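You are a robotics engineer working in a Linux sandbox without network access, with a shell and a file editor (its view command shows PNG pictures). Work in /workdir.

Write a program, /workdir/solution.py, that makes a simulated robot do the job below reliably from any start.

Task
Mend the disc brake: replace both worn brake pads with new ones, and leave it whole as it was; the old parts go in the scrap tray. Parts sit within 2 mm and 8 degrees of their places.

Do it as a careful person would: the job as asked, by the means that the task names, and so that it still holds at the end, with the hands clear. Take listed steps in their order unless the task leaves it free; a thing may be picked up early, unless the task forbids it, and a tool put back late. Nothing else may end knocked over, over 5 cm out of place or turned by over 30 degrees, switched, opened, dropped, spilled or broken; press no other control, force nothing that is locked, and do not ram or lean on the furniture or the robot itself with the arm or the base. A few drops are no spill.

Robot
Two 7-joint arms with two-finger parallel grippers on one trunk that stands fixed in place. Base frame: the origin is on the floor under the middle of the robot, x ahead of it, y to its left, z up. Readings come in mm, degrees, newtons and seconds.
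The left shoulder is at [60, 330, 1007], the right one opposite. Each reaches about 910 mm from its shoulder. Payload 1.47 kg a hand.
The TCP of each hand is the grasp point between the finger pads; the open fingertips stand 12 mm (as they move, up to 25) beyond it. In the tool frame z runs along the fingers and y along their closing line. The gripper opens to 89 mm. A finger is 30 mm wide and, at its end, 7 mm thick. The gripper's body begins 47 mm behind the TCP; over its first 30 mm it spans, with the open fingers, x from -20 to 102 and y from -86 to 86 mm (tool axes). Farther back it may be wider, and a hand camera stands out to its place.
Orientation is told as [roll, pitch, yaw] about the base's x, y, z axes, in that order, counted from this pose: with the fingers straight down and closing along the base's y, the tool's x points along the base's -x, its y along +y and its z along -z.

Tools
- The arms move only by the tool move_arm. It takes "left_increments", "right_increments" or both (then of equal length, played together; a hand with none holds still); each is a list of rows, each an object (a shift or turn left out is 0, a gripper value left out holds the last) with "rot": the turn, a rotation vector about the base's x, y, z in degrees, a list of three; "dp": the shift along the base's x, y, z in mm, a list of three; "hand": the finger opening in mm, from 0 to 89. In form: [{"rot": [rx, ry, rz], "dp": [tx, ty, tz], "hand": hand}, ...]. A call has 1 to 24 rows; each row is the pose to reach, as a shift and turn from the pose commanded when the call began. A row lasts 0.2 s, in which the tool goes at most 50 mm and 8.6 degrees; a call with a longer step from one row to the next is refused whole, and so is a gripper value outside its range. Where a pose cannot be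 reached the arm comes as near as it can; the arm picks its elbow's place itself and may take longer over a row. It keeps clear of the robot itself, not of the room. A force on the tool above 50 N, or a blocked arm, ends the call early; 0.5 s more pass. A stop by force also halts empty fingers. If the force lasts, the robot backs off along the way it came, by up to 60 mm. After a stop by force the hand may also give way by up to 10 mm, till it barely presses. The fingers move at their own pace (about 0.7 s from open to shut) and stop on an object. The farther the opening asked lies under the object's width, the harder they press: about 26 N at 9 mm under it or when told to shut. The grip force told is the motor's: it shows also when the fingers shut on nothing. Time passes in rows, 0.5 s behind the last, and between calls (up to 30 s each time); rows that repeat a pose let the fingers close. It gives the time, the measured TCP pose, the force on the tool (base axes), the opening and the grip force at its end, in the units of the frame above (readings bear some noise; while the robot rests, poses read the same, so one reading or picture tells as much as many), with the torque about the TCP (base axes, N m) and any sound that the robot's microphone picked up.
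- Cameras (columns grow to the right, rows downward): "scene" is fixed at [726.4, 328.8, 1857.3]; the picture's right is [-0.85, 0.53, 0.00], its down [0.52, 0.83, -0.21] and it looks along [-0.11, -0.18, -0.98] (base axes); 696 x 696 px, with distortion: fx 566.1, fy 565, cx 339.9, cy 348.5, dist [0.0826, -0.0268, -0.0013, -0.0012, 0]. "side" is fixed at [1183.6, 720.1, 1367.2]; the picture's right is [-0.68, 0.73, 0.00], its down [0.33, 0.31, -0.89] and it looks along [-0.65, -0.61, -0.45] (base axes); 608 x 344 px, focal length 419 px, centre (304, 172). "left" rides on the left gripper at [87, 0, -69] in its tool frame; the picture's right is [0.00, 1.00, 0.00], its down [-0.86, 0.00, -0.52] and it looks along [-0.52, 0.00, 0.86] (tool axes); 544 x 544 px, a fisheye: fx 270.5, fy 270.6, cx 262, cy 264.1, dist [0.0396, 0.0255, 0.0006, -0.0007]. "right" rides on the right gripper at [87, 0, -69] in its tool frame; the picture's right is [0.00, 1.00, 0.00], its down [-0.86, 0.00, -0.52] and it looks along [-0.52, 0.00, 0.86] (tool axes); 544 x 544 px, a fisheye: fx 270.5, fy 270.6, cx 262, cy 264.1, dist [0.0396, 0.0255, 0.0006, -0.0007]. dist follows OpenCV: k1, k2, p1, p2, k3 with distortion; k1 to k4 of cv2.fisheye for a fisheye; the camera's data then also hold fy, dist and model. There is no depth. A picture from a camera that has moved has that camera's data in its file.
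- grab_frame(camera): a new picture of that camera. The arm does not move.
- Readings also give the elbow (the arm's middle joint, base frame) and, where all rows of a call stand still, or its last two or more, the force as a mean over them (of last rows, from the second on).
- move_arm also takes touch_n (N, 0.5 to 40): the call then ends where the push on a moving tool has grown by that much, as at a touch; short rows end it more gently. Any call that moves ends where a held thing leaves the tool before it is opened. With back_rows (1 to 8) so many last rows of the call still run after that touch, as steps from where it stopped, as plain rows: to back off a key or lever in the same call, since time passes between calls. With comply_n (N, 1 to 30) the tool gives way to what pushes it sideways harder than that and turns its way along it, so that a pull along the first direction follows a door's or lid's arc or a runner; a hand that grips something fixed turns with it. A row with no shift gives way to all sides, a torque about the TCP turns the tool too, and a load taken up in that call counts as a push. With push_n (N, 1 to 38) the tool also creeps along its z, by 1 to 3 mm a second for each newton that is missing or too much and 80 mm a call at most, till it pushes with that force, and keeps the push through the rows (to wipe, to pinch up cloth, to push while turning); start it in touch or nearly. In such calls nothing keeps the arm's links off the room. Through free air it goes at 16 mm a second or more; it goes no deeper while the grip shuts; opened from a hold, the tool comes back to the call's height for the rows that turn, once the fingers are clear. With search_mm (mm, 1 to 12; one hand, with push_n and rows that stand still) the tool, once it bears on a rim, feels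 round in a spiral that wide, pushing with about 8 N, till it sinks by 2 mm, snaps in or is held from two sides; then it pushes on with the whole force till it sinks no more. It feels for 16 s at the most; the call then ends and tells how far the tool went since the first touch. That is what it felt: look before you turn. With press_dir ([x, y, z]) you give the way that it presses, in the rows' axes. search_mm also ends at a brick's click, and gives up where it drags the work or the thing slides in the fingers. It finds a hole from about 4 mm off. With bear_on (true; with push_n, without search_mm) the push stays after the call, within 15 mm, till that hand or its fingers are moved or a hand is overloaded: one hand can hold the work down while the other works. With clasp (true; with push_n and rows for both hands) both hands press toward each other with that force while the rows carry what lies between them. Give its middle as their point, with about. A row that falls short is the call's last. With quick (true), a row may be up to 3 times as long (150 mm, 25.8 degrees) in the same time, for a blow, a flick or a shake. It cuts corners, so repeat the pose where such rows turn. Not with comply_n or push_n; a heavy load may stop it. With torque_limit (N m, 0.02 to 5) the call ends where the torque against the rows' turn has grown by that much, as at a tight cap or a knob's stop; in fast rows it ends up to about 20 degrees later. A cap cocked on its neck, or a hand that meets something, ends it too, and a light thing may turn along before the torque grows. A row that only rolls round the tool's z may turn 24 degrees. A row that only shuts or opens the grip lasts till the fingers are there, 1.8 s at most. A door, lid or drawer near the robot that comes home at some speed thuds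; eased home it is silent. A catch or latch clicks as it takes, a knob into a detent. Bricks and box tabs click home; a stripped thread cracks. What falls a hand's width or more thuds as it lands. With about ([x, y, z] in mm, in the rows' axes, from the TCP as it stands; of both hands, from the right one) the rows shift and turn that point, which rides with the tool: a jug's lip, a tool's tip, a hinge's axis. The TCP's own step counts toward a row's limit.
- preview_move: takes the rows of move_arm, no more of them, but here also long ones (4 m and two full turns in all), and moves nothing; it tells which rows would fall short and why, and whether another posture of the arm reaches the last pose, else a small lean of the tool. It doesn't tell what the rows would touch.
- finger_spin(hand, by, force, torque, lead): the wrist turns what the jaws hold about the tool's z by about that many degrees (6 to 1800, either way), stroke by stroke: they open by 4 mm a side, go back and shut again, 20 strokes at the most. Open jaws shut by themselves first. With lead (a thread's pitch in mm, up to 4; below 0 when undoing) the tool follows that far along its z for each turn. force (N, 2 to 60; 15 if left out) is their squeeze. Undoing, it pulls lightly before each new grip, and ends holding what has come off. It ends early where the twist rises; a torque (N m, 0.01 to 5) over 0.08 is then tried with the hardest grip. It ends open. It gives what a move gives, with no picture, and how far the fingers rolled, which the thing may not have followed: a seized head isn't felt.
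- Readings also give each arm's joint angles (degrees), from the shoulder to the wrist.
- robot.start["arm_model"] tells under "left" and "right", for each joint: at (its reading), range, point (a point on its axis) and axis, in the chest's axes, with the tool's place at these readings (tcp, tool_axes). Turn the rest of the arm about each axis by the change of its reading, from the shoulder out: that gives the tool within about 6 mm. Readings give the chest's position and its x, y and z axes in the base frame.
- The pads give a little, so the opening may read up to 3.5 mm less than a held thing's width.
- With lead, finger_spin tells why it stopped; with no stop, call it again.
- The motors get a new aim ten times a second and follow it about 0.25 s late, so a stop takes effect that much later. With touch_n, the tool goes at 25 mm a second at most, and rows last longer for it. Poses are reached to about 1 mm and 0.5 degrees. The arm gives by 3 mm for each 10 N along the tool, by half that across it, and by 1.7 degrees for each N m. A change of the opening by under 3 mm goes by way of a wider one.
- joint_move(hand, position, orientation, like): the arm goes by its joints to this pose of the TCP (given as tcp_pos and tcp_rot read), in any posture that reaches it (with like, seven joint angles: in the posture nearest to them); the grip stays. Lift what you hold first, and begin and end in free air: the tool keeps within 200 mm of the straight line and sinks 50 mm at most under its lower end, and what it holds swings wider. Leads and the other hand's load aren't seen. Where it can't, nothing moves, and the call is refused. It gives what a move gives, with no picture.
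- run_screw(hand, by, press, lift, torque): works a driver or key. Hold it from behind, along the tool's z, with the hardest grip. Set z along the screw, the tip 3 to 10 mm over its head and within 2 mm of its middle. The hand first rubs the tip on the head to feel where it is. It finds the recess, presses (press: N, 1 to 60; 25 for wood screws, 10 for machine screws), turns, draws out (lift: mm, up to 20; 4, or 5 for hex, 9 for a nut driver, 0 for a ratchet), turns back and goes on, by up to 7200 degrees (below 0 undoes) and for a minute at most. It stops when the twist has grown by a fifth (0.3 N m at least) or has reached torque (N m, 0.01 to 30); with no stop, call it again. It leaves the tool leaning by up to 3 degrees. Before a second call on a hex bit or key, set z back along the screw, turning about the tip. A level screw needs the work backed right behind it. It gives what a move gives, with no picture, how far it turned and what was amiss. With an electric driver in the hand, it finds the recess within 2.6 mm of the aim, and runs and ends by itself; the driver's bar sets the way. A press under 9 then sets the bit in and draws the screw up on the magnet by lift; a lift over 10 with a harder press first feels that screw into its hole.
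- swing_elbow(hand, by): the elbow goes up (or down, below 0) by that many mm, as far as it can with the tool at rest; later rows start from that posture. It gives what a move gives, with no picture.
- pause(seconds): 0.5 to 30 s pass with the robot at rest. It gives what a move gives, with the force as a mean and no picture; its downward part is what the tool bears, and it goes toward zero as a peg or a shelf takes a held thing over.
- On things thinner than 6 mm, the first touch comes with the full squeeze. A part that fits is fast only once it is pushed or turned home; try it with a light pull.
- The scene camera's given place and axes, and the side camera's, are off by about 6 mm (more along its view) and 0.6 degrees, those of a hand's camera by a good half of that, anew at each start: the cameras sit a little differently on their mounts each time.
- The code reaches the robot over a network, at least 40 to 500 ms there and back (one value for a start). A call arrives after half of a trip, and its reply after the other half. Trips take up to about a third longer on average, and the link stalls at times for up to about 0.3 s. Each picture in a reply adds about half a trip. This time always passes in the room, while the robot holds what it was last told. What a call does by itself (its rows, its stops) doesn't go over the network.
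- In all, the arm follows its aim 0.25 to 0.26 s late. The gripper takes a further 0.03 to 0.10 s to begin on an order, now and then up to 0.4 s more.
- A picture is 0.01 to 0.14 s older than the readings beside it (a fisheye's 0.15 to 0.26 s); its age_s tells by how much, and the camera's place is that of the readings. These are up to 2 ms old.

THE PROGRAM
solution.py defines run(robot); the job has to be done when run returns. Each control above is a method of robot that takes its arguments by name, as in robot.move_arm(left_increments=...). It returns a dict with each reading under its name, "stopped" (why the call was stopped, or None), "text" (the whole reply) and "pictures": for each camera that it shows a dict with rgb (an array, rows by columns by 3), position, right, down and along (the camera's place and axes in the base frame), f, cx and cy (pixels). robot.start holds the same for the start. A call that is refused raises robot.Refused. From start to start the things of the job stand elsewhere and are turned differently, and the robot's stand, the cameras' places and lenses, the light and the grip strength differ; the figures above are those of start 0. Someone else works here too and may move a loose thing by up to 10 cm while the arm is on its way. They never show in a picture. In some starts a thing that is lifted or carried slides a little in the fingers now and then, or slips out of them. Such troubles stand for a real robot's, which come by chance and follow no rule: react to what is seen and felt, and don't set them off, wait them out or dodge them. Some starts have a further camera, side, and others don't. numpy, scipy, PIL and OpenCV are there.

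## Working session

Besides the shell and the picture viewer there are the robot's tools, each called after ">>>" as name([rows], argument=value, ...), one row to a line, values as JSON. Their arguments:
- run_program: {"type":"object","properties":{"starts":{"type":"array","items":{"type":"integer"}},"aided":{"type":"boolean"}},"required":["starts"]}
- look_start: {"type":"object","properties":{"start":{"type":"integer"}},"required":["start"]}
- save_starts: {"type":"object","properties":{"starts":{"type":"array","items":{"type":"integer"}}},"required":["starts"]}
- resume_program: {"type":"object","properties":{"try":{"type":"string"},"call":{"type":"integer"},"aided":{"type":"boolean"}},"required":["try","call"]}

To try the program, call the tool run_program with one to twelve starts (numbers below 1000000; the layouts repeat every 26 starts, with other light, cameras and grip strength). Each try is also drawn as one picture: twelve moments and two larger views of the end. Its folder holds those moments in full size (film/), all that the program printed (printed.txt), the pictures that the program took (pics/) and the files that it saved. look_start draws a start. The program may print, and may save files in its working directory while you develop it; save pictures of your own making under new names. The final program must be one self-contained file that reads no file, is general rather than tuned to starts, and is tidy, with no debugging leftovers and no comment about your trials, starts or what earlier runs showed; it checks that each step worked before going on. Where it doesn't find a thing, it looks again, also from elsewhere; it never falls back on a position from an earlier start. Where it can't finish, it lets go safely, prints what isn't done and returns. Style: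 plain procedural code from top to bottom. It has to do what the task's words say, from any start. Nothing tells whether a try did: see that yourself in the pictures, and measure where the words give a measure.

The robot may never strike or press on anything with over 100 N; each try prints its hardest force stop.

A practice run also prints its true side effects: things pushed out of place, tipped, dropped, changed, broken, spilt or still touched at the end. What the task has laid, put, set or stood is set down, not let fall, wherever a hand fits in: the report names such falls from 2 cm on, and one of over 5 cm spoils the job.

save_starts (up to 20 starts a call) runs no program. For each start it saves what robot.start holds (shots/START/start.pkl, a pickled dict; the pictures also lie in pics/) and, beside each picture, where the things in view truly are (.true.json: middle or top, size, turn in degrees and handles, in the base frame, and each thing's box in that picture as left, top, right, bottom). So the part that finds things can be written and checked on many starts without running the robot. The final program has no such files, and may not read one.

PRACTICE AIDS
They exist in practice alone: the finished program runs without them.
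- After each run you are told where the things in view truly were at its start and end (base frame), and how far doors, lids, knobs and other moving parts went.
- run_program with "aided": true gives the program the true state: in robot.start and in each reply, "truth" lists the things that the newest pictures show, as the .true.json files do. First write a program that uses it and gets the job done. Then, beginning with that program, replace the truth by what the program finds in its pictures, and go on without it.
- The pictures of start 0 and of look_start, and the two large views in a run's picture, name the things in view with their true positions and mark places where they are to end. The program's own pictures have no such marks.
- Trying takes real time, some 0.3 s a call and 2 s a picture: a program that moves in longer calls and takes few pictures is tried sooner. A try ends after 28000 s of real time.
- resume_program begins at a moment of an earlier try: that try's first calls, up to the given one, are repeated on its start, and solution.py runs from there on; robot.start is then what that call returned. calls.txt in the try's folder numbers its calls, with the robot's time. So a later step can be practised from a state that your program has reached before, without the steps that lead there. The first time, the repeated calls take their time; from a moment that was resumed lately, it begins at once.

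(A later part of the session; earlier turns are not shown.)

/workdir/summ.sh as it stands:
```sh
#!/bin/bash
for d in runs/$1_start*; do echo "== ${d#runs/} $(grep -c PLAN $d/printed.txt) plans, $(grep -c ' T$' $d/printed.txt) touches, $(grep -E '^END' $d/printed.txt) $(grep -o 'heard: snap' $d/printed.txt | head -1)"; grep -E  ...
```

>>> run_program(starts=[127,129,130,131,132,133,134,135,136,137,138,144])

```text
start 127: the program ran to its end; ended at 529 s after 320 calls; force stops 0; side effects: none; picture: runs/030_start127/film.png
truly, at the start (base frame, mm): pad spacer middle [660.0, 50.0, 920.0], turned 180.0 degrees; new brake pad middle [584.0, 164.0, 833.0], turned -96.0 degrees; new brake pad middle [590.0, 119.0, 833.0], turned 144.0 degrees; pad pin middle [660.0, 55.0, 915.0], turned 180.0 degrees; worn brake pad middle [660.0, 40.0, 911.0], turned 180.0 degrees; worn brake pad middle [660.0, 59.0, 911.0], turned 0.0 degrees; scrap top [691.0, -29.0, 824.0], turned 177.0 degrees; spray bottle trigger middle [481.0, -181.0, 1000.0], turned to -0.0 degrees (shut 0.0, open 20.0); spray bottle middle [510.0, -170.0, 932.0], turned 20.0 degrees; parts brush middle [560.0, -310.0, 837.0], turned -170.0 degrees
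truly, at the end (base frame, mm): pad spacer middle [660.0, 49.0, 920.0], turned 180.0 degrees; new brake pad middle [660.0, 59.0, 911.0], turned 0.0 degrees; new brake pad middle [660.0, 41.0, 911.0], turned -180.0 degrees; pad pin middle [660.0, 55.0, 915.0], turned 180.0 degrees; worn brake pad middle [717.0, -39.0, 827.0], turned 38.0 degrees; worn brake pad middle [667.0, -23.0, 830.0], turned -114.0 degrees; scrap top [691.0, -29.0, 824.0], turned 177.0 degrees; spray bottle trigger middle [481.0, -181.0, 1000.0], turned to -0.0 degrees (shut 0.0, open 20.0); grip paste tin middle [540.0, -470.0, 833.0], turned 180.0 degrees
truly, parts that move: spray bottle trigger turns from 0 (shut) to 20 (open) degrees: -0 at the start, -0 to -0 on the way, -0 at the end; sliding jaw slides from 0 (shut) to 125 (open) mm: 0 at the start, 0 to 0 on the way, 0 at the end
36.41  -0.12 117.05] err [-4.81 -0.12 -0.1 ] F [-0.2  0.1 -0.3] w 11.0 27.7 3.75 T
 520.3    slide [-34.41   0.28 117.45] err [-5.82  0.28  0.3 ] F [-8.5 -4.8  2.1] w 11.0 27.3 14.3  heard: snap
 526.7   shows pin 0.56
The brake has its new pads, and the worn ones are in the scrap tray.
END  529.1

start 129: the program ran to its end; ended at 638 s after 326 calls; force stops 0; side effects: none; picture: runs/030_start129/film.png
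truly, at the start (base frame, mm): pad spacer middle [650.0, 10.0, 920.0], turned -90.0 degrees; new brake pad middle [648.0, -132.0, 843.0], turned -81.0 degrees; new brake pad middle [570.0, -160.0, 826.0], turned 149.0 degrees; pad pin middle [644.0, 10.0, 915.0], turned -90.0 degrees; worn brake pad middle [660.0, 10.0, 911.0], turned -90.0 degrees; worn brake pad middle [640.0, 10.0, 911.0], turned 90.0 degrees; scrap top [535.0, 145.0, 824.0], turned -90.0 degrees; scrap tray middle [535.0, 145.0, 835.0], turned -90.0 degrees
truly, at the end (base frame, mm): pad spacer middle [650.0, 11.0, 920.0], turned -90.0 degrees; new brake pad middle [659.0, 10.0, 911.0], turned -90.0 degrees; new brake pad middle [641.0, 10.0, 911.0], turned 90.0 degrees; pad pin middle [644.0, 10.0, 915.0], turned -90.0 degrees; worn brake pad middle [534.0, 175.0, 827.0], turned -180.0 degrees; worn brake pad middle [541.0, 125.0, 830.0], turned -134.0 degrees; scrap top [535.0, 145.0, 824.0], turned -90.0 degrees
truly, parts that move: spray bottle trigger turns from 0 (shut) to 20 (open) degrees: -0 at the start, -0 to -0 on the way, -0 at the end; sliding jaw slides from 0 (shut) to 125 (open) mm: 0 at the start, 0 to 0 on the way, 0 at the end
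  -0.4  116.55] err [-23.64  -0.4   -0.6 ] F [ 1.3 -0.3  0.9] w 10.9 27.5 3.5 T
 624.0    slide [-33.2   -0.22 116.75] err [-5.34 -0.22 -0.4 ] F [-10.4  -4.7   2.3] w 11.0 27.6 13.2  heard: snap
 631.6   shows pin 0.49
The brake has its new pads, and the worn ones are in the scrap tray.
END  637.8

start 130: the program ran to its end; ended at 728 s after 387 calls; force stops 0; side effects: none; picture: runs/030_start130/film.png
truly, at the start (base frame, mm): pad spacer middle [550.0, 10.0, 920.0], turned -90.0 degrees; new brake pad middle [560.0, -63.0, 835.0], turned 117.0 degrees; new brake pad middle [593.0, 40.0, 833.0], turned 117.0 degrees; pad pin middle [544.0, 10.0, 915.0], turned -90.0 degrees; worn brake pad middle [560.0, 10.0, 911.0], turned -90.0 degrees; worn brake pad middle [540.0, 10.0, 911.0], turned 90.0 degrees; scrap top [427.0, 24.0, 824.0], turned 36.0 degrees; scrap tray middle [427.0, 24.0, 835.0], turned 36.0 degrees; leaflet middle [548.0, 409.0, 953.0], turned -94.0 degrees; spray bottle trigger middle [780.0, -169.0, 1000.0], turned to -0.0 degrees (shut 0.0, open 20.0)
truly, at the end (base frame, mm): pad spacer middle [550.0, 10.0, 920.0], turned -90.0 degrees; new brake pad middle [541.0, 10.0, 911.0], turned 90.0 degrees; new brake pad middle [559.0, 10.0, 911.0], turned -90.0 degrees; pad pin middle [544.0, 10.0, 915.0], turned -90.0 degrees; worn brake pad middle [445.0, 40.0, 830.0], turned -54.0 degrees; worn brake pad middle [407.0, 8.0, 830.0], turned 170.0 degrees; scrap top [427.0, 25.0, 824.0], turned 36.0 degrees; leaflet middle [548.0, 409.0, 953.0], turned -94.0 degrees
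truly, parts that move: spray bottle trigger turns from 0 (shut) to 20 (open) degrees: -0 at the start, -0 to -0 on the way, -0 at the end; sliding jaw slides from 0 (shut) to 125 (open) mm: 0 at the start, 0 to 0 on the way, 0 at the end
  -0.2  117.55] err [-16.67  -0.2    0.2 ] F [-0.   0.4 -0.1] w 10.9 27.8 3.5 T
 715.1    slide [-33.43   0.35 116.95] err [-4.97  0.35 -0.4 ] F [-10.1  -1.8   2.7] w 10.9 27.8 13.2  heard: snap
 722.1   shows pin 0.52
The brake has its new pads, and the worn ones are in the scrap tray.
END  728.0

start 131: the program ran to its end; ended at 1818 s after 960 calls; force stops 0; side effects: none; picture: runs/030_start131/film.png
truly, at the start (base frame, mm): pad spacer middle [400.0, 60.0, 920.0], turned -90.0 degrees; new brake pad middle [380.0, 137.0, 832.0], turned 108.0 degrees; new brake pad middle [272.0, -100.0, 835.0], turned -28.0 degrees; pad pin middle [394.0, 60.0, 915.0], turned -90.0 degrees; worn brake pad middle [410.0, 60.0, 911.0], turned -90.0 degrees; worn brake pad middle [390.0, 60.0, 911.0], turned 90.0 degrees; scrap top [285.0, 195.0, 824.0], turned -90.0 degrees; leaflet middle [504.0, 421.0, 953.0], turned -88.0 degrees; spray bottle trigger middle [630.0, -119.0, 1000.0], turned to -0.0 degrees (shut 0.0, open 20.0); scrap tray middle [285.0, 195.0, 835.0], turned -90.0 degrees; spray bottle middle [620.0, -90.0, 932.0], turned 110.0 degrees
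truly, at the end (base frame, mm): pad spacer middle [405.0, -65.0, 854.0], turned -90.0 degrees; new brake pad middle [380.0, 137.0, 832.0], turned 108.0 degrees; new brake pad middle [355.0, -66.0, 849.0], turned 90.0 degrees; pad pin middle [279.0, -65.0, 842.0], turned -90.0 degrees; worn brake pad middle [285.0, 225.0, 830.0], turned -1.0 degrees; worn brake pad middle [249.0, 82.0, 823.0], turned -117.0 degrees; scrap top [285.0, 196.0, 824.0], turned -90.0 degrees; leaflet middle [504.0, 421.0, 953.0], turned -88.0 degrees; scrap tray middle [285.0, 196.0, 835.0], turned -90.0 degrees
truly, parts that move: spray bottle trigger turns from 0 (shut) to 20 (open) degrees: -0 at the start, -0 to -0 on the way, -0 at the end; sliding jaw slides from 0 (shut) to 125 (open) mm: 0 at the start, 0 to 0 on the way, 0 at the end
n pad [-134.07   32.51    9.45] x[-0.22  0.16  0.96] z[-0.46 -0.89  0.04] q0.32 cpu2
1805.2 Setback: the second worn pad could not be brought to the tray
Not done: second worn pad to the tray, first new pad to the brake, second new pad to the brake, spacer to the brake, pin to the brake
END 1818.3

start 132: the program ran to its end; ended at 668 s after 380 calls; force stops 0; side effects: none; picture: runs/030_start132/film.png
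truly, at the start (base frame, mm): pad spacer middle [660.0, -100.0, 920.0], turned 180.0 degrees; new brake pad middle [689.0, -63.0, 835.0], turned -37.0 degrees; new brake pad middle [481.0, 1.0, 828.0], turned -179.0 degrees; pad pin middle [660.0, -95.0, 915.0], turned 180.0 degrees; worn brake pad middle [660.0, -110.0, 911.0], turned 180.0 degrees; worn brake pad middle [660.0, -91.0, 911.0], turned 0.0 degrees; scrap top [795.0, 15.0, 824.0], turned 180.0 degrees; spray bottle trigger middle [481.0, -331.0, 1000.0], turned to -0.0 degrees (shut 0.0, open 20.0); spray bottle middle [510.0, -320.0, 932.0], turned 20.0 degrees
truly, at the end (base frame, mm): pad spacer middle [660.0, -101.0, 920.0], turned 0.0 degrees; new brake pad middle [660.0, -91.0, 911.0], turned 0.0 degrees; new brake pad middle [660.0, -109.0, 911.0], turned -180.0 degrees; pad pin middle [660.0, -95.0, 915.0], turned -180.0 degrees; worn brake pad middle [826.0, 16.0, 830.0], turned -90.0 degrees; worn brake pad middle [772.0, 13.0, 827.0], turned 90.0 degrees; scrap top [795.0, 15.0, 824.0], turned -180.0 degrees; spray bottle trigger middle [481.0, -331.0, 1000.0], turned to -0.0 degrees (shut 0.0, open 20.0); spray bottle middle [510.0, -320.0, 932.0], turned 20.0 degrees; parts brush middle [560.0, -460.0, 837.0], turned -170.0 degrees
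truly, parts that move: spray bottle trigger turns from 0 (shut) to 20 (open) degrees: -0 at the start, -0 to -0 on the way, -0 at the end; sliding jaw slides from 0 (shut) to 125 (open) mm: 0 at the start, 0 to 0 on the way, 0 at the end
.42   0.06 117.69] err [-17.11   0.06   0.08] F [-2.1 -0.2 -0.9] w 10.6 28.2 3.5 T
 656.9    slide [-33.82  -0.83 117.99] err [-5.51 -0.83  0.38] F [-7.6  2.4 -0.5] w 10.6 28.4 13.2  heard: snap
 663.5   shows pin 0.56
The brake has its new pads, and the worn ones are in the scrap tray.
END  667.6

start 133: the program ran to its end; ended at 705 s after 377 calls; force stops 0; side effects: none; picture: runs/030_start133/film.png
truly, at the start (base frame, mm): pad spacer middle [660.0, 50.0, 920.0], turned -180.0 degrees; new brake pad middle [530.0, -38.0, 827.0], turned 163.0 degrees; new brake pad middle [482.0, 148.0, 831.0], turned 47.0 degrees; pad pin middle [660.0, 56.0, 915.0], turned -180.0 degrees; worn brake pad middle [660.0, 40.0, 911.0], turned 180.0 degrees; worn brake pad middle [660.0, 60.0, 911.0], turned 0.0 degrees; scrap top [675.0, -48.0, 824.0], turned 98.0 degrees; spray bottle trigger middle [481.0, -180.0, 1000.0], turned to -0.0 degrees (shut 0.0, open 20.0); spray bottle middle [510.0, -170.0, 932.0], turned 20.0 degrees; parts brush middle [560.0, -310.0, 837.0], turned -170.0 degrees
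truly, at the end (base frame, mm): pad spacer middle [660.0, 50.0, 920.0], turned 180.0 degrees; new brake pad middle [660.0, 41.0, 911.0], turned -180.0 degrees; new brake pad middle [660.0, 59.0, 911.0], turned 0.0 degrees; pad pin middle [660.0, 56.0, 915.0], turned 180.0 degrees; worn brake pad middle [680.0, -78.0, 827.0], turned 8.0 degrees; worn brake pad middle [674.0, -28.0, 830.0], turned -172.0 degrees; scrap top [675.0, -48.0, 824.0], turned 98.0 degrees; spray bottle trigger middle [481.0, -180.0, 1000.0], turned to -0.0 degrees (shut 0.0, open 20.0); grip paste tin middle [540.0, -470.0, 833.0], turned -180.0 degrees
truly, parts that move: spray bottle trigger turns from 0 (shut) to 20 (open) degrees: -0 at the start, -0 to -0 on the way, -0 at the end; sliding jaw slides from 0 (shut) to 125 (open) mm: 0 at the start, 0 to 0 on the way, 0 at the end
.75  -0.37 117.07] err [-17.31  -0.37  -0.1 ] F [-0.6  0.9 -0.8] w 10.9 28.0 3.5 T
 695.4    slide [-33.45   0.13 117.07] err [-6.01  0.13 -0.1 ] F [-6.2 -1.6  1.1] w 10.9 27.8 13.2  heard: snap
 702.4   shows pin 0.65
The brake has its new pads, and the worn ones are in the scrap tray.
END  705.1

start 134: the program ran to its end; ended at 639 s after 327 calls; force stops 0; side effects: none; picture: runs/030_start134/film.png
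truly, at the start (base frame, mm): pad spacer middle [573.0, -431.0, 920.0], turned 135.0 degrees; new brake pad middle [678.0, -405.0, 827.0], turned 32.0 degrees; new brake pad middle [615.0, -253.0, 826.0], turned -80.0 degrees; pad pin middle [577.0, -427.0, 915.0], turned 135.0 degrees; worn brake pad middle [566.0, -438.0, 911.0], turned 135.0 degrees; worn brake pad middle [580.0, -425.0, 911.0], turned -45.0 degrees; scrap top [435.0, -392.0, 824.0], turned 136.0 degrees; spray bottle trigger middle [283.0, -468.0, 1000.0], turned to -0.0 degrees (shut 0.0, open 20.0); spray bottle middle [311.0, -481.0, 932.0], turned -25.0 degrees; parts brush middle [247.0, -615.0, 837.0], turned 145.0 degrees; scrap tray middle [435.0, -392.0, 835.0], turned 136.0 degrees; sponge middle [241.0, -778.0, 836.0]; grip paste tin middle [120.0, -714.0, 833.0], turned 135.0 degrees
truly, at the end (base frame, mm): pad spacer middle [573.0, -432.0, 920.0], turned 135.0 degrees; new brake pad middle [579.0, -425.0, 911.0], turned -45.0 degrees; new brake pad middle [567.0, -438.0, 911.0], turned 135.0 degrees; pad pin middle [577.0, -427.0, 915.0], turned 135.0 degrees; worn brake pad middle [446.0, -417.0, 830.0], turned 174.0 degrees; worn brake pad middle [418.0, -376.0, 830.0], turned 44.0 degrees; scrap top [435.0, -392.0, 824.0], turned 136.0 degrees; spray bottle trigger middle [283.0, -468.0, 1000.0], turned to -0.0 degrees (shut 0.0, open 20.0); spray bottle middle [311.0, -481.0, 932.0], turned -25.0 degrees; scrap tray middle [435.0, -392.0, 835.0], turned 136.0 degrees; parts brush middle [247.0, -615.0, 837.0], turned 145.0 degrees
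truly, parts that move: spray bottle trigger turns from 0 (shut) to 20 (open) degrees: -0 at the start, -0 to -0 on the way, -0 at the end; sliding jaw slides from 0 (shut) to 125 (open) mm: 0 at the start, 0 to 0 on the way, 0 at the end
.39  -0.21 116.02] err [-22.97  -0.21   0.36] F [ 2.  -0.   0.8] w 10.9 26.5 3.5 T
 628.6    slide [-33.95  -0.84 117.02] err [-6.53 -0.84  1.36] F [-9.1  0.9 -1.4] w 10.9 26.8 13.2  heard: snap
 635.8   shows pin 0.49
The brake has its new pads, and the worn ones are in the scrap tray.
END  639.1

start 135: the program ran to its end; ended at 868 s after 509 calls; force stops 0; side effects: none; picture: runs/030_start135/film.png
truly, at the start (base frame, mm): pad spacer middle [660.0, -50.0, 920.0], turned 180.0 degrees; new brake pad middle [605.0, 34.0, 827.0], turned 5.0 degrees; new brake pad middle [573.0, -70.0, 835.0], turned 155.0 degrees; pad pin middle [660.0, -45.0, 915.0], turned 180.0 degrees; worn brake pad middle [660.0, -60.0, 911.0], turned 180.0 degrees; worn brake pad middle [660.0, -41.0, 911.0], turned 0.0 degrees; scrap top [703.0, 54.0, 824.0], turned -57.0 degrees; spray bottle trigger middle [481.0, -281.0, 1000.0], turned to -0.0 degrees (shut 0.0, open 20.0); spray bottle middle [510.0, -270.0, 932.0], turned 20.0 degrees; parts brush middle [560.0, -410.0, 837.0], turned -170.0 degrees
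truly, at the end (base frame, mm): pad spacer middle [660.0, -51.0, 920.0], turned -180.0 degrees; new brake pad middle [660.0, -59.0, 911.0], turned 180.0 degrees; new brake pad middle [660.0, -41.0, 911.0], turned 0.0 degrees; pad pin middle [660.0, -45.0, 915.0], turned 180.0 degrees; worn brake pad middle [721.0, 33.0, 827.0], turned 37.0 degrees; worn brake pad middle [689.0, 80.0, 830.0], turned -147.0 degrees; scrap top [705.0, 55.0, 824.0], turned -57.0 degrees; spray bottle trigger middle [481.0, -281.0, 1000.0], turned to -0.0 degrees (shut 0.0, open 20.0); spray bottle middle [510.0, -270.0, 932.0], turned 20.0 degrees; parts brush middle [560.0, -410.0, 837.0], turned -170.0 degrees
truly, parts that move: spray bottle trigger turns from 0 (shut) to 20 (open) degrees: -0 at the start, -0 to -0 on the way, -0 at the end; sliding jaw slides from 0 (shut) to 125 (open) mm: 0 at the start, 0 to 0 on the way, 0 at the end
.36  -0.21 116.94] err [-17.48  -0.21   0.4 ] F [-0.5  1.1 -1. ] w 10.7 28.8 3.5 T
 853.1    slide [-34.35   0.35 116.54] err [-5.47  0.35  0.  ] F [-6.5 -3.2  1.4] w 10.7 28.2 13.2  heard: snap
 859.9   shows pin 0.51
The brake has its new pads, and the worn ones are in the scrap tray.
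END  867.9

start 136: the program ran to its end; ended at 671 s after 377 calls; force stops 0; side effects: none; picture: runs/030_start136/film.png
truly, at the start (base frame, mm): pad spacer middle [550.0, 10.0, 920.0], turned -90.0 degrees; new brake pad middle [400.0, -171.0, 833.0], turned 40.0 degrees; new brake pad middle [612.0, -136.0, 827.0], turned 74.0 degrees; pad pin middle [544.0, 10.0, 915.0], turned -90.0 degrees; worn brake pad middle [560.0, 10.0, 911.0], turned -90.0 degrees; worn brake pad middle [540.0, 10.0, 911.0], turned 90.0 degrees; scrap top [435.0, 145.0, 824.0], turned -90.0 degrees; scrap tray middle [435.0, 145.0, 835.0], turned -90.0 degrees; leaflet middle [626.0, 304.0, 953.0], turned -89.0 degrees
truly, at the end (base frame, mm): pad spacer middle [551.0, 11.0, 920.0], turned -90.0 degrees; new brake pad middle [559.0, 10.0, 911.0], turned -90.0 degrees; new brake pad middle [541.0, 10.0, 911.0], turned 90.0 degrees; pad pin middle [545.0, 10.0, 915.0], turned -90.0 degrees; worn brake pad middle [435.0, 179.0, 830.0], turned 0.0 degrees; worn brake pad middle [435.0, 122.0, 830.0], turned -179.0 degrees; scrap top [436.0, 148.0, 824.0], turned -90.0 degrees
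truly, parts that move: spray bottle trigger turns from 0 (shut) to 20 (open) degrees: -0 at the start, -0 to -0 on the way, -0 at the end; sliding jaw slides from 0 (shut) to 125 (open) mm: 0 at the start, 0 to 0 on the way, 0 at the end
.05  -0.21 117.65] err [-17.01  -0.21   0.3 ] F [0.2 0.8 0.1] w 10.9 27.8 3.5 T
 658.1    slide [-33.45   0.41 117.55] err [-5.41  0.41  0.2 ] F [-11.5  -3.    2.9] w 10.9 28.0 13.2  heard: snap
 664.9   shows pin 0.49
The brake has its new pads, and the worn ones are in the scrap tray.
END  670.5

start 137: the program ran to its end; ended at 704 s after 369 calls; force stops 0; side effects: none; picture: runs/030_start137/film.png
truly, at the start (base frame, mm): pad spacer middle [550.0, 10.0, 920.0], turned -90.0 degrees; new brake pad middle [586.0, -124.0, 831.0], turned -176.0 degrees; new brake pad middle [447.0, 37.0, 827.0], turned 99.0 degrees; pad pin middle [544.0, 10.0, 915.0], turned -90.0 degrees; worn brake pad middle [560.0, 10.0, 911.0], turned -90.0 degrees; worn brake pad middle [540.0, 10.0, 911.0], turned 90.0 degrees; scrap top [435.0, 145.0, 824.0], turned -90.0 degrees; scrap tray middle [435.0, 145.0, 835.0], turned -90.0 degrees; leaflet middle [605.0, 382.0, 953.0], turned -98.0 degrees; spray bottle trigger middle [780.0, -169.0, 1000.0], turned to -0.0 degrees (shut 0.0, open 20.0)
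truly, at the end (base frame, mm): pad spacer middle [551.0, 11.0, 920.0], turned -90.0 degrees; new brake pad middle [559.0, 10.0, 911.0], turned -90.0 degrees; new brake pad middle [541.0, 10.0, 911.0], turned 90.0 degrees; pad pin middle [545.0, 10.0, 915.0], turned -90.0 degrees; worn brake pad middle [433.0, 177.0, 830.0], turned -6.0 degrees; worn brake pad middle [434.0, 124.0, 830.0], turned -179.0 degrees; scrap top [436.0, 148.0, 824.0], turned -90.0 degrees; leaflet middle [605.0, 382.0, 953.0], turned -98.0 degrees
truly, parts that move: spray bottle trigger turns from 0 (shut) to 20 (open) degrees: -0 at the start, -0 to -0 on the way, -0 at the end; sliding jaw slides from 0 (shut) to 125 (open) mm: 0 at the start, 0 to 0 on the way, 0 at the end
.84  -0.23 117.69] err [-21.8   -0.23  -0.1 ] F [ 2.5 -0.9 -1. ] w 10.6 28.4 3.5 T
 690.6    slide [-32.64   0.26 117.69] err [-4.6   0.26 -0.1 ] F [-9.6 -3.8  2.5] w 11.2 27.9 13.2  heard: snap
 697.8   shows pin 0.58
The brake has its new pads, and the worn ones are in the scrap tray.
END  703.7

start 138: the program ran to its end; ended at 817 s after 491 calls; force stops 0; side effects: none; picture: runs/030_start138/film.png
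truly, at the start (base frame, mm): pad spacer middle [550.0, -190.0, 920.0], turned -90.0 degrees; new brake pad middle [584.0, -235.0, 833.0], turned -79.0 degrees; new brake pad middle [458.0, -146.0, 827.0], turned -61.0 degrees; pad pin middle [544.0, -190.0, 915.0], turned -90.0 degrees; worn brake pad middle [560.0, -190.0, 911.0], turned -90.0 degrees; worn brake pad middle [540.0, -190.0, 911.0], turned 90.0 degrees; scrap top [636.0, -144.0, 824.0], turned 87.0 degrees; leaflet middle [527.0, 163.0, 953.0], turned -84.0 degrees; scrap tray middle [636.0, -144.0, 835.0], turned 87.0 degrees
truly, at the end (base frame, mm): pad spacer middle [550.0, -191.0, 920.0], turned -90.0 degrees; new brake pad middle [541.0, -190.0, 911.0], turned 90.0 degrees; new brake pad middle [559.0, -190.0, 911.0], turned -90.0 degrees; pad pin middle [544.0, -190.0, 915.0], turned -90.0 degrees; worn brake pad middle [637.0, -123.0, 830.0], turned -5.0 degrees; worn brake pad middle [629.0, -170.0, 835.0], turned 144.0 degrees; scrap top [636.0, -144.0, 824.0], turned 87.0 degrees
truly, parts that move: spray bottle trigger turns from 0 (shut) to 20 (open) degrees: -0 at the start, -0 to -0 on the way, -0 at the end; sliding jaw slides from 0 (shut) to 125 (open) mm: 0 at the start, 0 to 0 on the way, 0 at the end
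  -0.43 117.93] err [-21.85  -0.43   0.61] F [ 2.4  1.2 -0.6] w 11.0 19.7 3.5 T
 805.5    slide [-32.48   0.3  116.93] err [-4.26  0.3  -0.39] F [-12.5  -2.    2.5] w 11.0 19.5 13.2  heard: snap
 811.9   shows pin 0.60
The brake has its new pads, and the worn ones are in the scrap tray.
END  816.9

start 144: the program ran to its end; ended at 774 s after 383 calls; force stops 0; side effects: none; picture: runs/030_start144/film.png
truly, at the start (base frame, mm): pad spacer middle [600.0, -40.0, 920.0], turned -90.0 degrees; new brake pad middle [572.0, 43.0, 831.0], turned 165.0 degrees; new brake pad middle [539.0, -129.0, 831.0], turned -66.0 degrees; pad pin middle [594.0, -40.0, 915.0], turned -90.0 degrees; worn brake pad middle [610.0, -40.0, 911.0], turned -90.0 degrees; worn brake pad middle [590.0, -40.0, 911.0], turned 90.0 degrees; scrap top [485.0, 95.0, 824.0], turned -90.0 degrees; scrap tray middle [485.0, 95.0, 835.0], turned -90.0 degrees; leaflet middle [673.0, 334.0, 953.0], turned -76.0 degrees
truly, at the end (base frame, mm): pad spacer middle [600.0, -40.0, 920.0], turned -90.0 degrees; new brake pad middle [609.0, -40.0, 911.0], turned -90.0 degrees; new brake pad middle [591.0, -40.0, 911.0], turned 90.0 degrees; pad pin middle [595.0, -40.0, 915.0], turned -90.0 degrees; worn brake pad middle [484.0, 125.0, 827.0], turned 180.0 degrees; worn brake pad middle [484.0, 74.0, 830.0], turned -179.0 degrees; scrap top [485.0, 95.0, 824.0], turned -90.0 degrees
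truly, parts that move: spray bottle trigger turns from 0 (shut) to 20 (open) degrees: -0 at the start, -0 to -0 on the way, -0 at the end; sliding jaw slides from 0 (shut) to 125 (open) mm: 0 at the start, 0 to 0 on the way, 0 at the end
  -0.04 116.31] err [-22.97  -0.04  -0.8 ] F [ 0.8 -0.2 -0.5] w 10.7 27.2 3.5 T
 761.0    slide [-33.01   0.08 117.21] err [-4.97  0.08  0.1 ] F [-11.1  -2.4   2.8] w 10.7 26.9 13.2  heard: snap
 768.2   shows pin 0.57
The brake has its new pads, and the worn ones are in the scrap tray.
END  774.1
```

```bash
cd /workdir; ./summ.sh 030 | cut -c1-160 | head -80
```

```text
== 030_start127 10 plans, 20 touches, END  529.1 heard: snap
== 030_start129 11 plans, 11 touches, END  637.8 heard: snap
 310.1 REFUSED [33. 29.  0. 76. -9. 63. 36.] [ 54.  46.   0.  62. -30.  79. -74.] it found no way there; nothing moved
== 030_start130 12 plans, 11 touches, END  728.0 heard: snap
== 030_start131 34 plans, 21 touches, END 1818.3 
 373.7 Setback: the right arm was stopped on its way: stopped (right hand): the held thing left the tool; the commanded pose is now the measured one
 410.1 Setback: the second worn pad did not come away in the fingers
 453.0 Setback: the second worn pad did not come away in the fingers
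 494.0 Setback: the second worn pad did not come away in the fingers
 636.2 Setback: the second worn pad did not come away in the fingers
 709.9 Setback: the second worn pad did not come away in the fingers
 780.6 Setback: the second worn pad did not come away in the fingers
 827.0 Setback: the second worn pad could not be brought to the tray
 871.5 Setback: the second worn pad did not come away in the fingers
 941.6 Setback: the second worn pad did not come away in the fingers
 979.9 Setback: the second worn pad did not come away in the fingers
1018.1 Setback: the second worn pad did not come away in the fingers
1058.8 Setback: the second worn pad did not come away in the fingers
1095.6 Setback: the second worn pad did not come away in the fingers
1133.0 Setback: the second worn pad did not come away in the fingers
1145.0 Setback: the second worn pad could not be brought to the tray
1192.3 Setback: the second worn pad did not come away in the fingers
1227.3 Setback: the second worn pad did not come away in the fingers
1263.5 Setback: the second worn pad did not come away in the fingers
1297.2 Setback: the second worn pad did not come away in the fingers
1337.0 Setback: the second worn pad did not come away in the fingers
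1428.4 Setback: the second worn pad did not come away in the fingers
1466.7 Setback: the second worn pad did not come away in the fingers
1480.5 Setback: the second worn pad could not be brought to the tray
1519.8 Setback: the second worn pad did not come away in the fingers
1551.9 Setback: the second worn pad did not come away in the fingers
1591.5 Setback: the second worn pad did not come away in the fingers
1661.0 Setback: the second worn pad did not come away in the fingers
1754.8 Setback: the second worn pad did not come away in the fingers
1792.1 Setback: the second worn pad did not come away in the fingers
1805.2 Setback: the second worn pad could not be brought to the tray
Not done: second worn pad to the tray, first new pad to the brake, second new pad to the brake, spacer to the brake, pin to the brake
== 030_start132 12 plans, 12 touches, END  667.6 heard: snap
 297.0 Setback: the first new pad did not come away in the fingers
== 030_start133 12 plans, 15 touches, END  705.1 heard: snap
== 030_start134 11 plans, 12 touches, END  639.1 heard: snap
== 030_start135 17 plans, 21 touches, END  867.9 heard: snap
 186.8 Setback: the first new pad did not come away in the fingers
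 562.8 Setback: the second new pad has slid in the fingers
 765.0 Setback: the pin is no longer where it was
== 030_start136 14 plans, 16 touches, END  670.5 heard: snap
 258.1 Setback: the second worn pad did not go into its place
 261.9 Setback: the second worn pad has slid in the fingers
== 030_start137 14 plans, 14 touches, END  703.7 heard: snap
 388.7 Setback: the second worn pad did not go into its place
 393.3 Setback: the second worn pad has slid in the fingers
== 030_start138 17 plans, 20 touches, END  816.9 heard: snap
 365.9 Setback: the first new pad did not come away in the fingers
 399.6 Setback: the first new pad did not come away in the fingers
 448.4 Setback: the first new pad did not go into its place
 462.4 Setback: the first new pad did not go into its place
 590.0 Setback: the second new pad is no longer where it was
== 030_start144 13 plans, 16 touches, END  774.1 heard: snap
```

```bash
cd /workdir; grep -v "slide" runs/030_start131/printed.txt | cut -c1-150 | head -150
```

```text
CAL 31 29 0.15 [-0.26  0.08 -2.78 -0.39  0.23  0.09  2.36  1.94  0.41 -1.67  0.05 -0.04 -0.02]
  48.0 SURVEY right [400.29  60.02 820.41] [('tray', array([-116.,  137.])), ('bottle', array([ 202., -136.])), ('leaflet', array([  7., 358.]))] cpu1
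  63.2   locate first new pad [-138.15 -179.11   10.35] x[-0.01  0.02  1.  ] z[ 0.47  0.88 -0.01] q0.59 cpu2
  63.2   locate first new pad [-117.8  -141.11   12.1 ] x[-0.04 -0.1   0.99] z[-0.47 -0.87 -0.11] q1.11 cpu2
  83.7   locate second new pad [-40.51  70.05  11.43] x[0.12 0.26 0.96] z[ 0.94  0.27 -0.18] q1.03 cpu2
  83.7 PLAN first new pad -> bench right g0 th105f b2 a7 [-165.09    8.37    3.92] x[ 0.04 -0.08  1.  ] z[ 0.49 -0.87 -0.09] cpu11
 104.3   shows first new pad 0.78
 117.2   hold first new pad [-0.7 -0.1 -0.5 -1. ] lead [ 0.3 -0.6 -0.1] q0.97/0.97
 138.8   locate first new pad [-164.21    8.25    3.79] x[ 0.06 -0.07  1.  ] z[ 0.49 -0.87 -0.09] q1.00 cpu2
 138.8 PLAN first new pad -> rack right g0 th45f b4 a-10 [ -39.95 -125.03    8.3 ] x[-1.  0.  0.] z[0. 0. 1.] cpu0
 149.0   shows first new pad 0.91
 165.3   hold first new pad [ 0.6 -0.2  3.1  5.8] lead [-1.5 -0.2 -3.8] q1.09/1.09
         applied 4.1
 198.9   locate first new pad [ -42.68 -124.73    7.41] x[-1.   -0.    0.02] z[ 0.02 -0.01  1.  ] q1.05 cpu2
 198.9 PLAN pin -> rack right g0 th0f b3 a10 [-132.95 -125.01   22.1 ] x[ 1. -0.  0.] z[0. 0. 1.] cpu0
 219.2   hold pin [ 0.  -0.5 -1.   0. ] lead [0.  0.5 1. ] q0.97/0.98
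 241.8   locate pin [-132.71 -124.8    22.25] x[1.   0.   0.04] z[-0.04 -0.    1.  ] q1.04 cpu6
 241.8 PLAN spacer -> rack right g0 th0f b4 a0 [   4.85 -125.05    8.1 ] x[ 1. -0.  0.] z[0. 0. 1.] cpu1
 271.2   hold spacer [-0.1 -0.3 -0.7  0.5] lead [0.3 0.3 0.7] q1.25/1.25
 295.8   locate spacer [   4.41 -124.96    7.87] x[ 1.    0.   -0.03] z[0.03 0.01 1.  ] q1.12 cpu2
 295.8 PLAN first worn pad -> tray right g0 th30f b8 a-7 [-115.95  177.92    4.12] x[-0.    0.5   0.87] z[ 0.01 -0.87  0.5 ] cpu2
 321.2   hold first worn pad [ 0.2 -0.1  0.5 -0.8] lead [-0.1  0.1 -0.6] q1.45/1.45
 343.5   locate first worn pad [-115.04  186.26    4.75] x[-0.01 -0.03  1.  ] z[-0.01 -1.   -0.03] q1.35 cpu2
 343.5 PLAN second worn pad -> tray right g0 th30f b8 a-0 [-115.41   95.29    4.12] x[ 0.   -0.5   0.87] z[-0.01  0.87  0.5 ] cpu3
 373.7 Setback: the right arm was stopped on its way: stopped (right hand): the held thing left the tool; the commanded pose is now the measured one
 387.9   locate second worn pad [-34.36 -36.19  10.94] x[-0.22 -0.14  0.97] z[-0.9  -0.35 -0.26] q1.62 cpu2
 387.9 PLAN second worn pad -> tray right g0 th105 b4 a7 [-115.39   91.81    4.58] x[ 0.   -0.26  0.97] z[-0.01  0.97  0.26] cpu3
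 400.4   shows second worn pad 0.96
 410.1 Setback: the second worn pad did not come away in the fingers
 426.6   locate second worn pad [-40.07 -78.22  12.42] x[0.3  0.07 0.95] z[-0.72  0.67  0.18] q0.42 cpu2
 426.6   locate second worn pad [-40.06 -78.13  12.66] x[0.29 0.07 0.95] z[-0.72  0.67  0.17] q0.41 cpu2
 426.6   locate second worn pad [-40.04 -78.15  12.55] x[0.29 0.08 0.95] z[-0.72  0.67  0.17] q0.42 cpu2
 426.6   locate second worn pad [-40.05 -78.19  12.58] x[0.29 0.08 0.95] z[-0.72  0.67  0.16] q0.41 cpu2
 426.6 PLAN second worn pad -> tray right g1 th75f b1 a-0 [-85.71 110.8    4.58] x[0.26 0.   0.97] z[-0.97 -0.01  0.26] cpu3
 442.1   shows second worn pad 0.58
 453.0 Setback: the second worn pad did not come away in the fingers
 466.5   locate second worn pad [-40.1  -77.77  12.81] x[0.29 0.03 0.96] z[-0.73  0.65  0.2 ] q0.38 cpu2
 466.5   locate second worn pad [-40.1  -77.77  12.81] x[0.29 0.03 0.96] z[-0.73  0.65  0.2 ] q0.38 cpu2
 466.5   locate second worn pad [-40.08 -77.76  12.76] x[0.27 0.02 0.96] z[-0.74  0.65  0.2 ] q0.40 cpu2
 466.5   locate second worn pad [-38.29 -79.74  10.45] x[0.25 0.02 0.97] z[-0.74  0.65  0.17] q0.42 cpu2
 466.5 PLAN second worn pad -> tray right g0 th45f b8 a-4 [-115.39   91.81    4.58] x[ 0.   -0.26  0.97] z[-0.01  0.97  0.26] cpu3
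 483.1   shows second worn pad 0.68
 494.0 Setback: the second worn pad did not come away in the fingers
 507.9   locate second worn pad [-27.29 -89.07  11.97] x[-0.24 -0.13 -0.96] z[-0.74  0.67  0.09] q1.63 cpu2
 507.9 PLAN second worn pad -> bench right g7 th-120 b4 a10 [-169.05   -2.44   34.53] x[ 0.08  0.85 -0.52] z[ 0.97 -0.19 -0.15] cpu23
 540.6   shows second worn pad 0.95
 555.3   hold second worn pad [ 0.5  2.1 -2.  -3. ] lead [ 2.4 -1.   0.8] q0.99/0.99
 579.9   locate second worn pad [-161.92   -5.2     5.97] x[0.15 0.08 0.99] z[ 0.31  0.94 -0.12] q0.29 cpu2
 579.9   locate second worn pad [-148.29   33.41   12.99] x[-0.2  -0.19  0.96] z[-0.35 -0.9  -0.25] q0.27 cpu2
 579.9   locate second worn pad [-152.75   36.85    9.29] x[ 0.35 -0.2   0.91] z[-0.36 -0.93 -0.06] q0.33 cpu2
 579.9   locate second worn pad [-152.86   36.82    8.56] x[ 0.33 -0.14  0.93] z[-0.36 -0.93 -0.01] q0.32 cpu2
 613.5   locate second worn pad [-165.42   -8.22   14.56] x[-0.19  0.31  0.93] z[ 0.38  0.9  -0.22] q0.32 cpu2
 613.5   locate second worn pad [-151.52   33.76   13.58] x[-0.02 -0.26  0.97] z[-0.25 -0.93 -0.26] q0.32 cpu2
 613.5   locate second worn pad [-165.27   -8.48   16.33] x[-0.16  0.4   0.9 ] z[ 0.38  0.87 -0.32] q0.34 cpu2
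 613.5   locate second worn pad [-150.5    33.5    13.86] x[-0.18 -0.23  0.96] z[-0.25 -0.93 -0.27] q0.40 cpu2
 613.5 PLAN second worn pad -> tray right g3 th90 b4 a3 [-96.71 110.73   4.58] x[0.26 0.   0.97] z[-0.97 -0.01  0.26] cpu2
 627.9   shows second worn pad 0.75
 636.2 Setback: the second worn pad did not come away in the fingers
 649.1   locate second worn pad [-148.37   35.75    9.26] x[-0.08 -0.23  0.97] z[-0.32 -0.92 -0.25] q0.31 cpu2
 649.1   locate second worn pad [-163.14   -4.78   10.51] x[-0.27  0.14  0.95] z[ 0.32  0.95 -0.05] q0.29 cpu2
 649.1   locate second worn pad [-162.51   -5.4     3.26] x[ 0.08 -0.04  1.  ] z[0.33 0.94 0.01] q0.29 cpu2
 649.1   locate second worn pad [-149.23   33.16    7.88] x[-0.04 -0.17  0.98] z[-0.32 -0.93 -0.18] q0.32 cpu2
 682.8   locate second worn pad [-149.87   35.52   12.98] x[-0.31 -0.14  0.94] z[-0.25 -0.94 -0.22] q0.35 cpu2
 682.8   locate second worn pad [-150.34   35.46   13.34] x[-0.22 -0.25  0.94] z[-0.23 -0.93 -0.29] q0.33 cpu2
 682.8   locate second worn pad [-150.34   35.46   13.34] x[-0.22 -0.25  0.94] z[-0.23 -0.93 -0.29] q0.33 cpu2
 682.8   locate second worn pad [-150.34   35.46   13.34] x[-0.22 -0.25  0.94] z[-0.23 -0.93 -0.29] q0.33 cpu2
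 682.8 PLAN second worn pad -> tray right g3 th90f b4 a-3 [-115.39   91.81    4.58] x[ 0.   -0.26  0.97] z[-0.01  0.97  0.26] cpu3
 699.1   shows second worn pad 0.59
 709.9 Setback: the second worn pad did not come away in the fingers
 723.0   locate second worn pad [-155.9     8.97    3.13] x[ 0.11 -0.02  0.99] z[ 0.27  0.96 -0.01] q0.30 cpu2
 723.0   locate second worn pad [-145.49   50.16   19.63] x[-0.17 -0.46  0.87] z[-0.19 -0.85 -0.48] q0.20 cpu2
 723.0   locate second worn pad [-156.15    9.02    2.74] x[ 0.12 -0.04  0.99] z[0.27 0.96 0.01] q0.29 cpu2
 723.0   locate second worn pad [-146.12   42.98   24.7 ] x[-0.07 -0.6   0.8 ] z[-0.22 -0.77 -0.6 ] q0.24 cpu2
 755.0   locate second worn pad [-145.13   50.3    13.74] x[-0.23 -0.13  0.97] z[-0.23 -0.95 -0.18] q0.33 cpu2
 755.0   locate second worn pad [-145.16   50.36   13.57] x[-0.23 -0.13  0.96] z[-0.23 -0.95 -0.18] q0.34 cpu2
 755.0   locate second worn pad [-145.23   50.34   20.14] x[-0.17 -0.43  0.89] z[-0.2  -0.87 -0.46] q0.27 cpu2
 755.0   locate second worn pad [-156.29    9.41   11.45] x[-0.13  0.22  0.97] z[ 0.3   0.94 -0.17] q0.30 cpu2
 755.0 PLAN second worn pad -> tray right g1 th90f b4 a0 [-126.39   91.74    4.58] x[ 0.   -0.26  0.97] z[-0.01  0.97  0.26] cpu3
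 769.1   shows second worn pad 0.65
 780.6 Setback: the second worn pad did not come away in the fingers
 793.9   locate second worn pad [-153.77   17.4     3.25] x[ 0.16 -0.04  0.99] z[ 0.44  0.9  -0.04] q0.28 cpu2
 793.9   locate second worn pad [-153.55   17.32    4.37] x[0.11 0.   0.99] z[ 0.44  0.9  -0.05] q0.27 cpu2
 793.9   locate second worn pad [-153.56   17.3     4.27] x[0.1  0.01 1.  ] z[ 0.45  0.89 -0.05] q0.28 cpu2
 793.9   locate second worn pad [-135.5    54.08   16.09] x[-0.16 -0.34  0.93] z[-0.41 -0.83 -0.37] q0.28 cpu2
 827.0   locate second worn pad [-135.46   56.72   11.86] x[-0.14 -0.17  0.98] z[-0.38 -0.9  -0.21] q0.36 cpu2
 827.0   locate second worn pad [-136.02   56.27   15.18] x[-0.33 -0.09  0.94] z[-0.38 -0.9  -0.22] q0.39 cpu2
 827.0   locate second worn pad [-135.98   56.56   15.9 ] x[-0.29 -0.22  0.93] z[-0.36 -0.88 -0.32] q0.32 cpu2
 827.0   locate second worn pad [-135.63   56.55   14.07] x[-0.22 -0.16  0.96] z[-0.38 -0.9  -0.24] q0.36 cpu2
 827.0 Setback: the second worn pad could not be brought to the tray
 845.7   locate second worn pad [-134.87   55.41   11.39] x[-0.26  0.08  0.96] z[-0.44 -0.9  -0.05] q0.50 cpu2
 845.7   locate second worn pad [-134.89   55.44   11.22] x[-0.26  0.07  0.96] z[-0.43 -0.9  -0.05] q0.51 cpu2
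 845.7   locate second worn pad [-135.49   56.62   15.06] x[-0.36 -0.08  0.93] z[-0.38 -0.9  -0.22] q0.31 cpu2
 845.7   locate second worn pad [-153.95   17.61   11.1 ] x[-0.07  0.21  0.98] z[ 0.47  0.87 -0.16] q0.31 cpu2
 845.7 PLAN second worn pad -> tray right g1 th90f b4 a0 [-85.71 110.8    4.58] x[0.26 0.   0.97] z[-0.97 -0.01  0.26] cpu2
 860.5   shows second worn pad 0.64
 871.5 Setback: the second worn pad did not come away in the fingers
 884.7   locate second worn pad [-136.81   50.46   22.72] x[-0.18 -0.47  0.86] z[-0.39 -0.77 -0.51] q0.33 cpu2
 884.7   locate second worn pad [-134.8    55.36   13.11] x[-0.2  -0.23  0.95] z[-0.42 -0.85 -0.3 ] q0.26 cpu2
 884.7   locate second worn pad [-134.62   59.57   14.03] x[-0.31 -0.13  0.94] z[-0.36 -0.9  -0.24] q0.31 cpu2
 884.7   locate second worn pad [-136.23   55.08   10.44] x[-0.18 -0.13  0.97] z[-0.38 -0.91 -0.19] q0.25 cpu2
 917.1   locate second worn pad [-153.32   17.96   10.76] x[-0.17  0.25  0.95] z[ 0.44  0.89 -0.15] q0.34 cpu2
 917.1   locate second worn pad [-133.43   55.2     6.08] x[-0.22  0.35  0.91] z[-0.49 -0.85  0.21] q0.36 cpu2
 917.1   locate second worn pad [-153.58   17.82    9.98] x[-0.28  0.12  0.95] z[0.43 0.9  0.02] q0.34 cpu2
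 917.1   locate second worn pad [-134.47   56.63   11.23] x[-0.29  0.11  0.95] z[-0.45 -0.89 -0.03] q0.21 cpu2
 917.1 PLAN second worn pad -> tray right g0 th75f b6 a-0 [-115.39   91.81    4.58] x[ 0.   -0.26  0.97] z[-0.01  0.97  0.26] cpu2
 930.8   shows second worn pad 0.58
 941.6 Setback: the second worn pad did not come away in the fingers
 955.7   locate second worn pad [-133.4    54.86    5.4 ] x[-0.2   0.37  0.91] z[-0.5  -0.83  0.24] q0.53 cpu2
 955.7   locate second worn pad [-133.4    54.86    5.4 ] x[-0.2   0.37  0.91] z[-0.5  -0.83  0.24] q0.53 cpu2
 955.7   locate second worn pad [-133.4    54.86    5.4 ] x[-0.2   0.37  0.91] z[-0.5  -0.83  0.24] q0.53 cpu2
 955.7   locate second worn pad [-133.4    54.86    5.4 ] x[-0.2   0.37  0.91] z[-0.5  -0.83  0.24] q0.53 cpu2
 955.7 PLAN second worn pad -> tray right g0 th75f b6 a-7 [-115.63  129.4     4.58] x[-0.    0.26  0.97] z[ 0.01 -0.97  0.26] cpu2
 969.0   shows second worn pad 0.56
 979.9 Setback: the second worn pad did not come away in the fingers
 994.1   locate second worn pad [-133.14   54.8     5.41] x[-0.18  0.37  0.91] z[-0.5  -0.83  0.24] q0.52 cpu2
 994.1   locate second worn pad [-133.37   54.91    5.55] x[-0.16  0.36  0.92] z[-0.5  -0.83  0.24] q0.52 cpu2
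 994.1   locate second worn pad [-133.66   55.42    6.76] x[-0.19  0.38  0.91] z[-0.5  -0.83  0.24] q0.54 cpu2
 994.1   locate second worn pad [-133.35   54.87    5.53] x[-0.15  0.37  0.92] z[-0.5  -0.83  0.25] q0.52 cpu2
 994.1 PLAN second worn pad -> tray right g0 th75f b8 a0 [-115.39   91.81    4.58] x[ 0.   -0.26  0.97] z[-0.01  0.97  0.26] cpu2
1007.2   shows second worn pad 0.57
1018.1 Setback: the second worn pad did not come away in the fingers
1032.1   locate second worn pad [-133.27   55.18    6.41] x[-0.16  0.38  0.91] z[-0.51 -0.82  0.25] q0.51 cpu2
1032.1   locate second worn pad [-133.25   55.36    6.77] x[-0.18  0.38  0.91] z[-0.51 -0.83  0.24] q0.50 cpu2
1032.1   locate second worn pad [-132.92   54.67    5.42] x[-0.21  0.4   0.89] z[-0.51 -0.82  0.25] q0.55 cpu2
1032.1   locate second worn pad [-133.01   54.84    5.68] x[-0.22  0.4   0.89] z[-0.51 -0.83  0.25] q0.55 cpu2
1032.1 PLAN second worn pad -> tray right g1 th90f b4 a3 [-104.39   91.88    4.58] x[ 0.   -0.26  0.97] z[-0.01  0.97  0.26] cpu2
1047.7   shows second worn pad 0.56
1058.8 Setback: the second worn pad did not come away in the fingers
1070.9   locate second worn pad [-133.28   54.96    5.57] x[-0.19  0.37  0.91] z[-0.49 -0.84  0.24] q0.46 cpu2
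1070.9   locate second worn pad [-133.43   55.08    5.89] x[-0.22  0.38  0.9 ] z[-0.49 -0.84  0.23] q0.43 cpu2
1070.9   locate second worn pad [-133.43   54.83    5.3 ] x[-0.17  0.36  0.92] z[-0.49 -0.84  0.24] q0.48 cpu2
1070.9   locate second worn pad [-133.34   54.84    5.36] x[-0.18  0.36  0.92] z[-0.49 -0.84  0.23] q0.47 cpu2
1070.9 PLAN second worn pad -> tray right g1 th90 b4 a0 [-134.3   110.48    4.58] x[-0.26 -0.    0.97] z[0.97 0.01 0.26] cpu2
1084.4   shows second worn pad 0.73
1095.6 Setback: the second worn pad did not come away in the fingers
1108.8   locate second worn pad [-134.48   55.78    8.97] x[-0.25  0.31  0.92] z[-0.48 -0.86  0.16] q0.39 cpu2
1108.8   locate second worn pad [-134.65   56.03    9.22] x[-0.26  0.29  0.92] z[-0.47 -0.87  0.14] q0.39 cpu2
1108.8   locate second worn pad [-134.98   56.65   11.  ] x[-0.38  0.34  0.86] z[-0.47 -0.87  0.14] q0.42 cpu2
1108.8   locate second worn pad [-134.53   56.14    9.7 ] x[-0.34  0.34  0.88] z[-0.48 -0.87  0.15] q0.45 cpu2
1108.8 PLAN second worn pad -> tray right g3 th90f b4 a-3 [-115.39   91.81    4.58] x[ 0.   -0.26  0.97] z[-0.01  0.97  0.26] cpu2
1122.0   shows second worn pad 0.52
1133.0 Setback: the second worn pad did not come away in the fingers
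1145.0   locate second worn pad [-133.73   54.58   10.82] x[-0.06 -0.21  0.98] z[-0.45 -0.87 -0.22] q0.34 cpu2
1145.0   locate second worn pad [-134.93   53.7    16.3 ] x[-0.35 -0.05  0.93] z[-0.45 -0.87 -0.21] q0.30 cpu2
1145.0   locate second worn pad [-153.09   18.4    10.74] x[-0.32  0.14  0.94] z[0.44 0.9  0.01] q0.34 cpu2
1145.0   locate second worn pad [-136.6    57.76    6.2 ] x[-0.38  0.37  0.85] z[-0.46 -0.87  0.17] q0.27 cpu2
1145.0 Setback: the second worn pad could not be brought to the tray
1164.1   locate second worn pad [-153.25   18.17   11.05] x[-0.33  0.14  0.94] z[0.43 0.9  0.02] q0.28 cpu2
1164.1   locate second worn pad [-153.3    18.18   11.09] x[-0.32  0.14  0.94] z[0.43 0.9  0.01] q0.28 cpu2
1164.1   locate second worn pad [-136.58   57.24   17.37] x[-0.26 -0.3   0.92] z[-0.32 -0.87 -0.37] q0.42 cpu2
```

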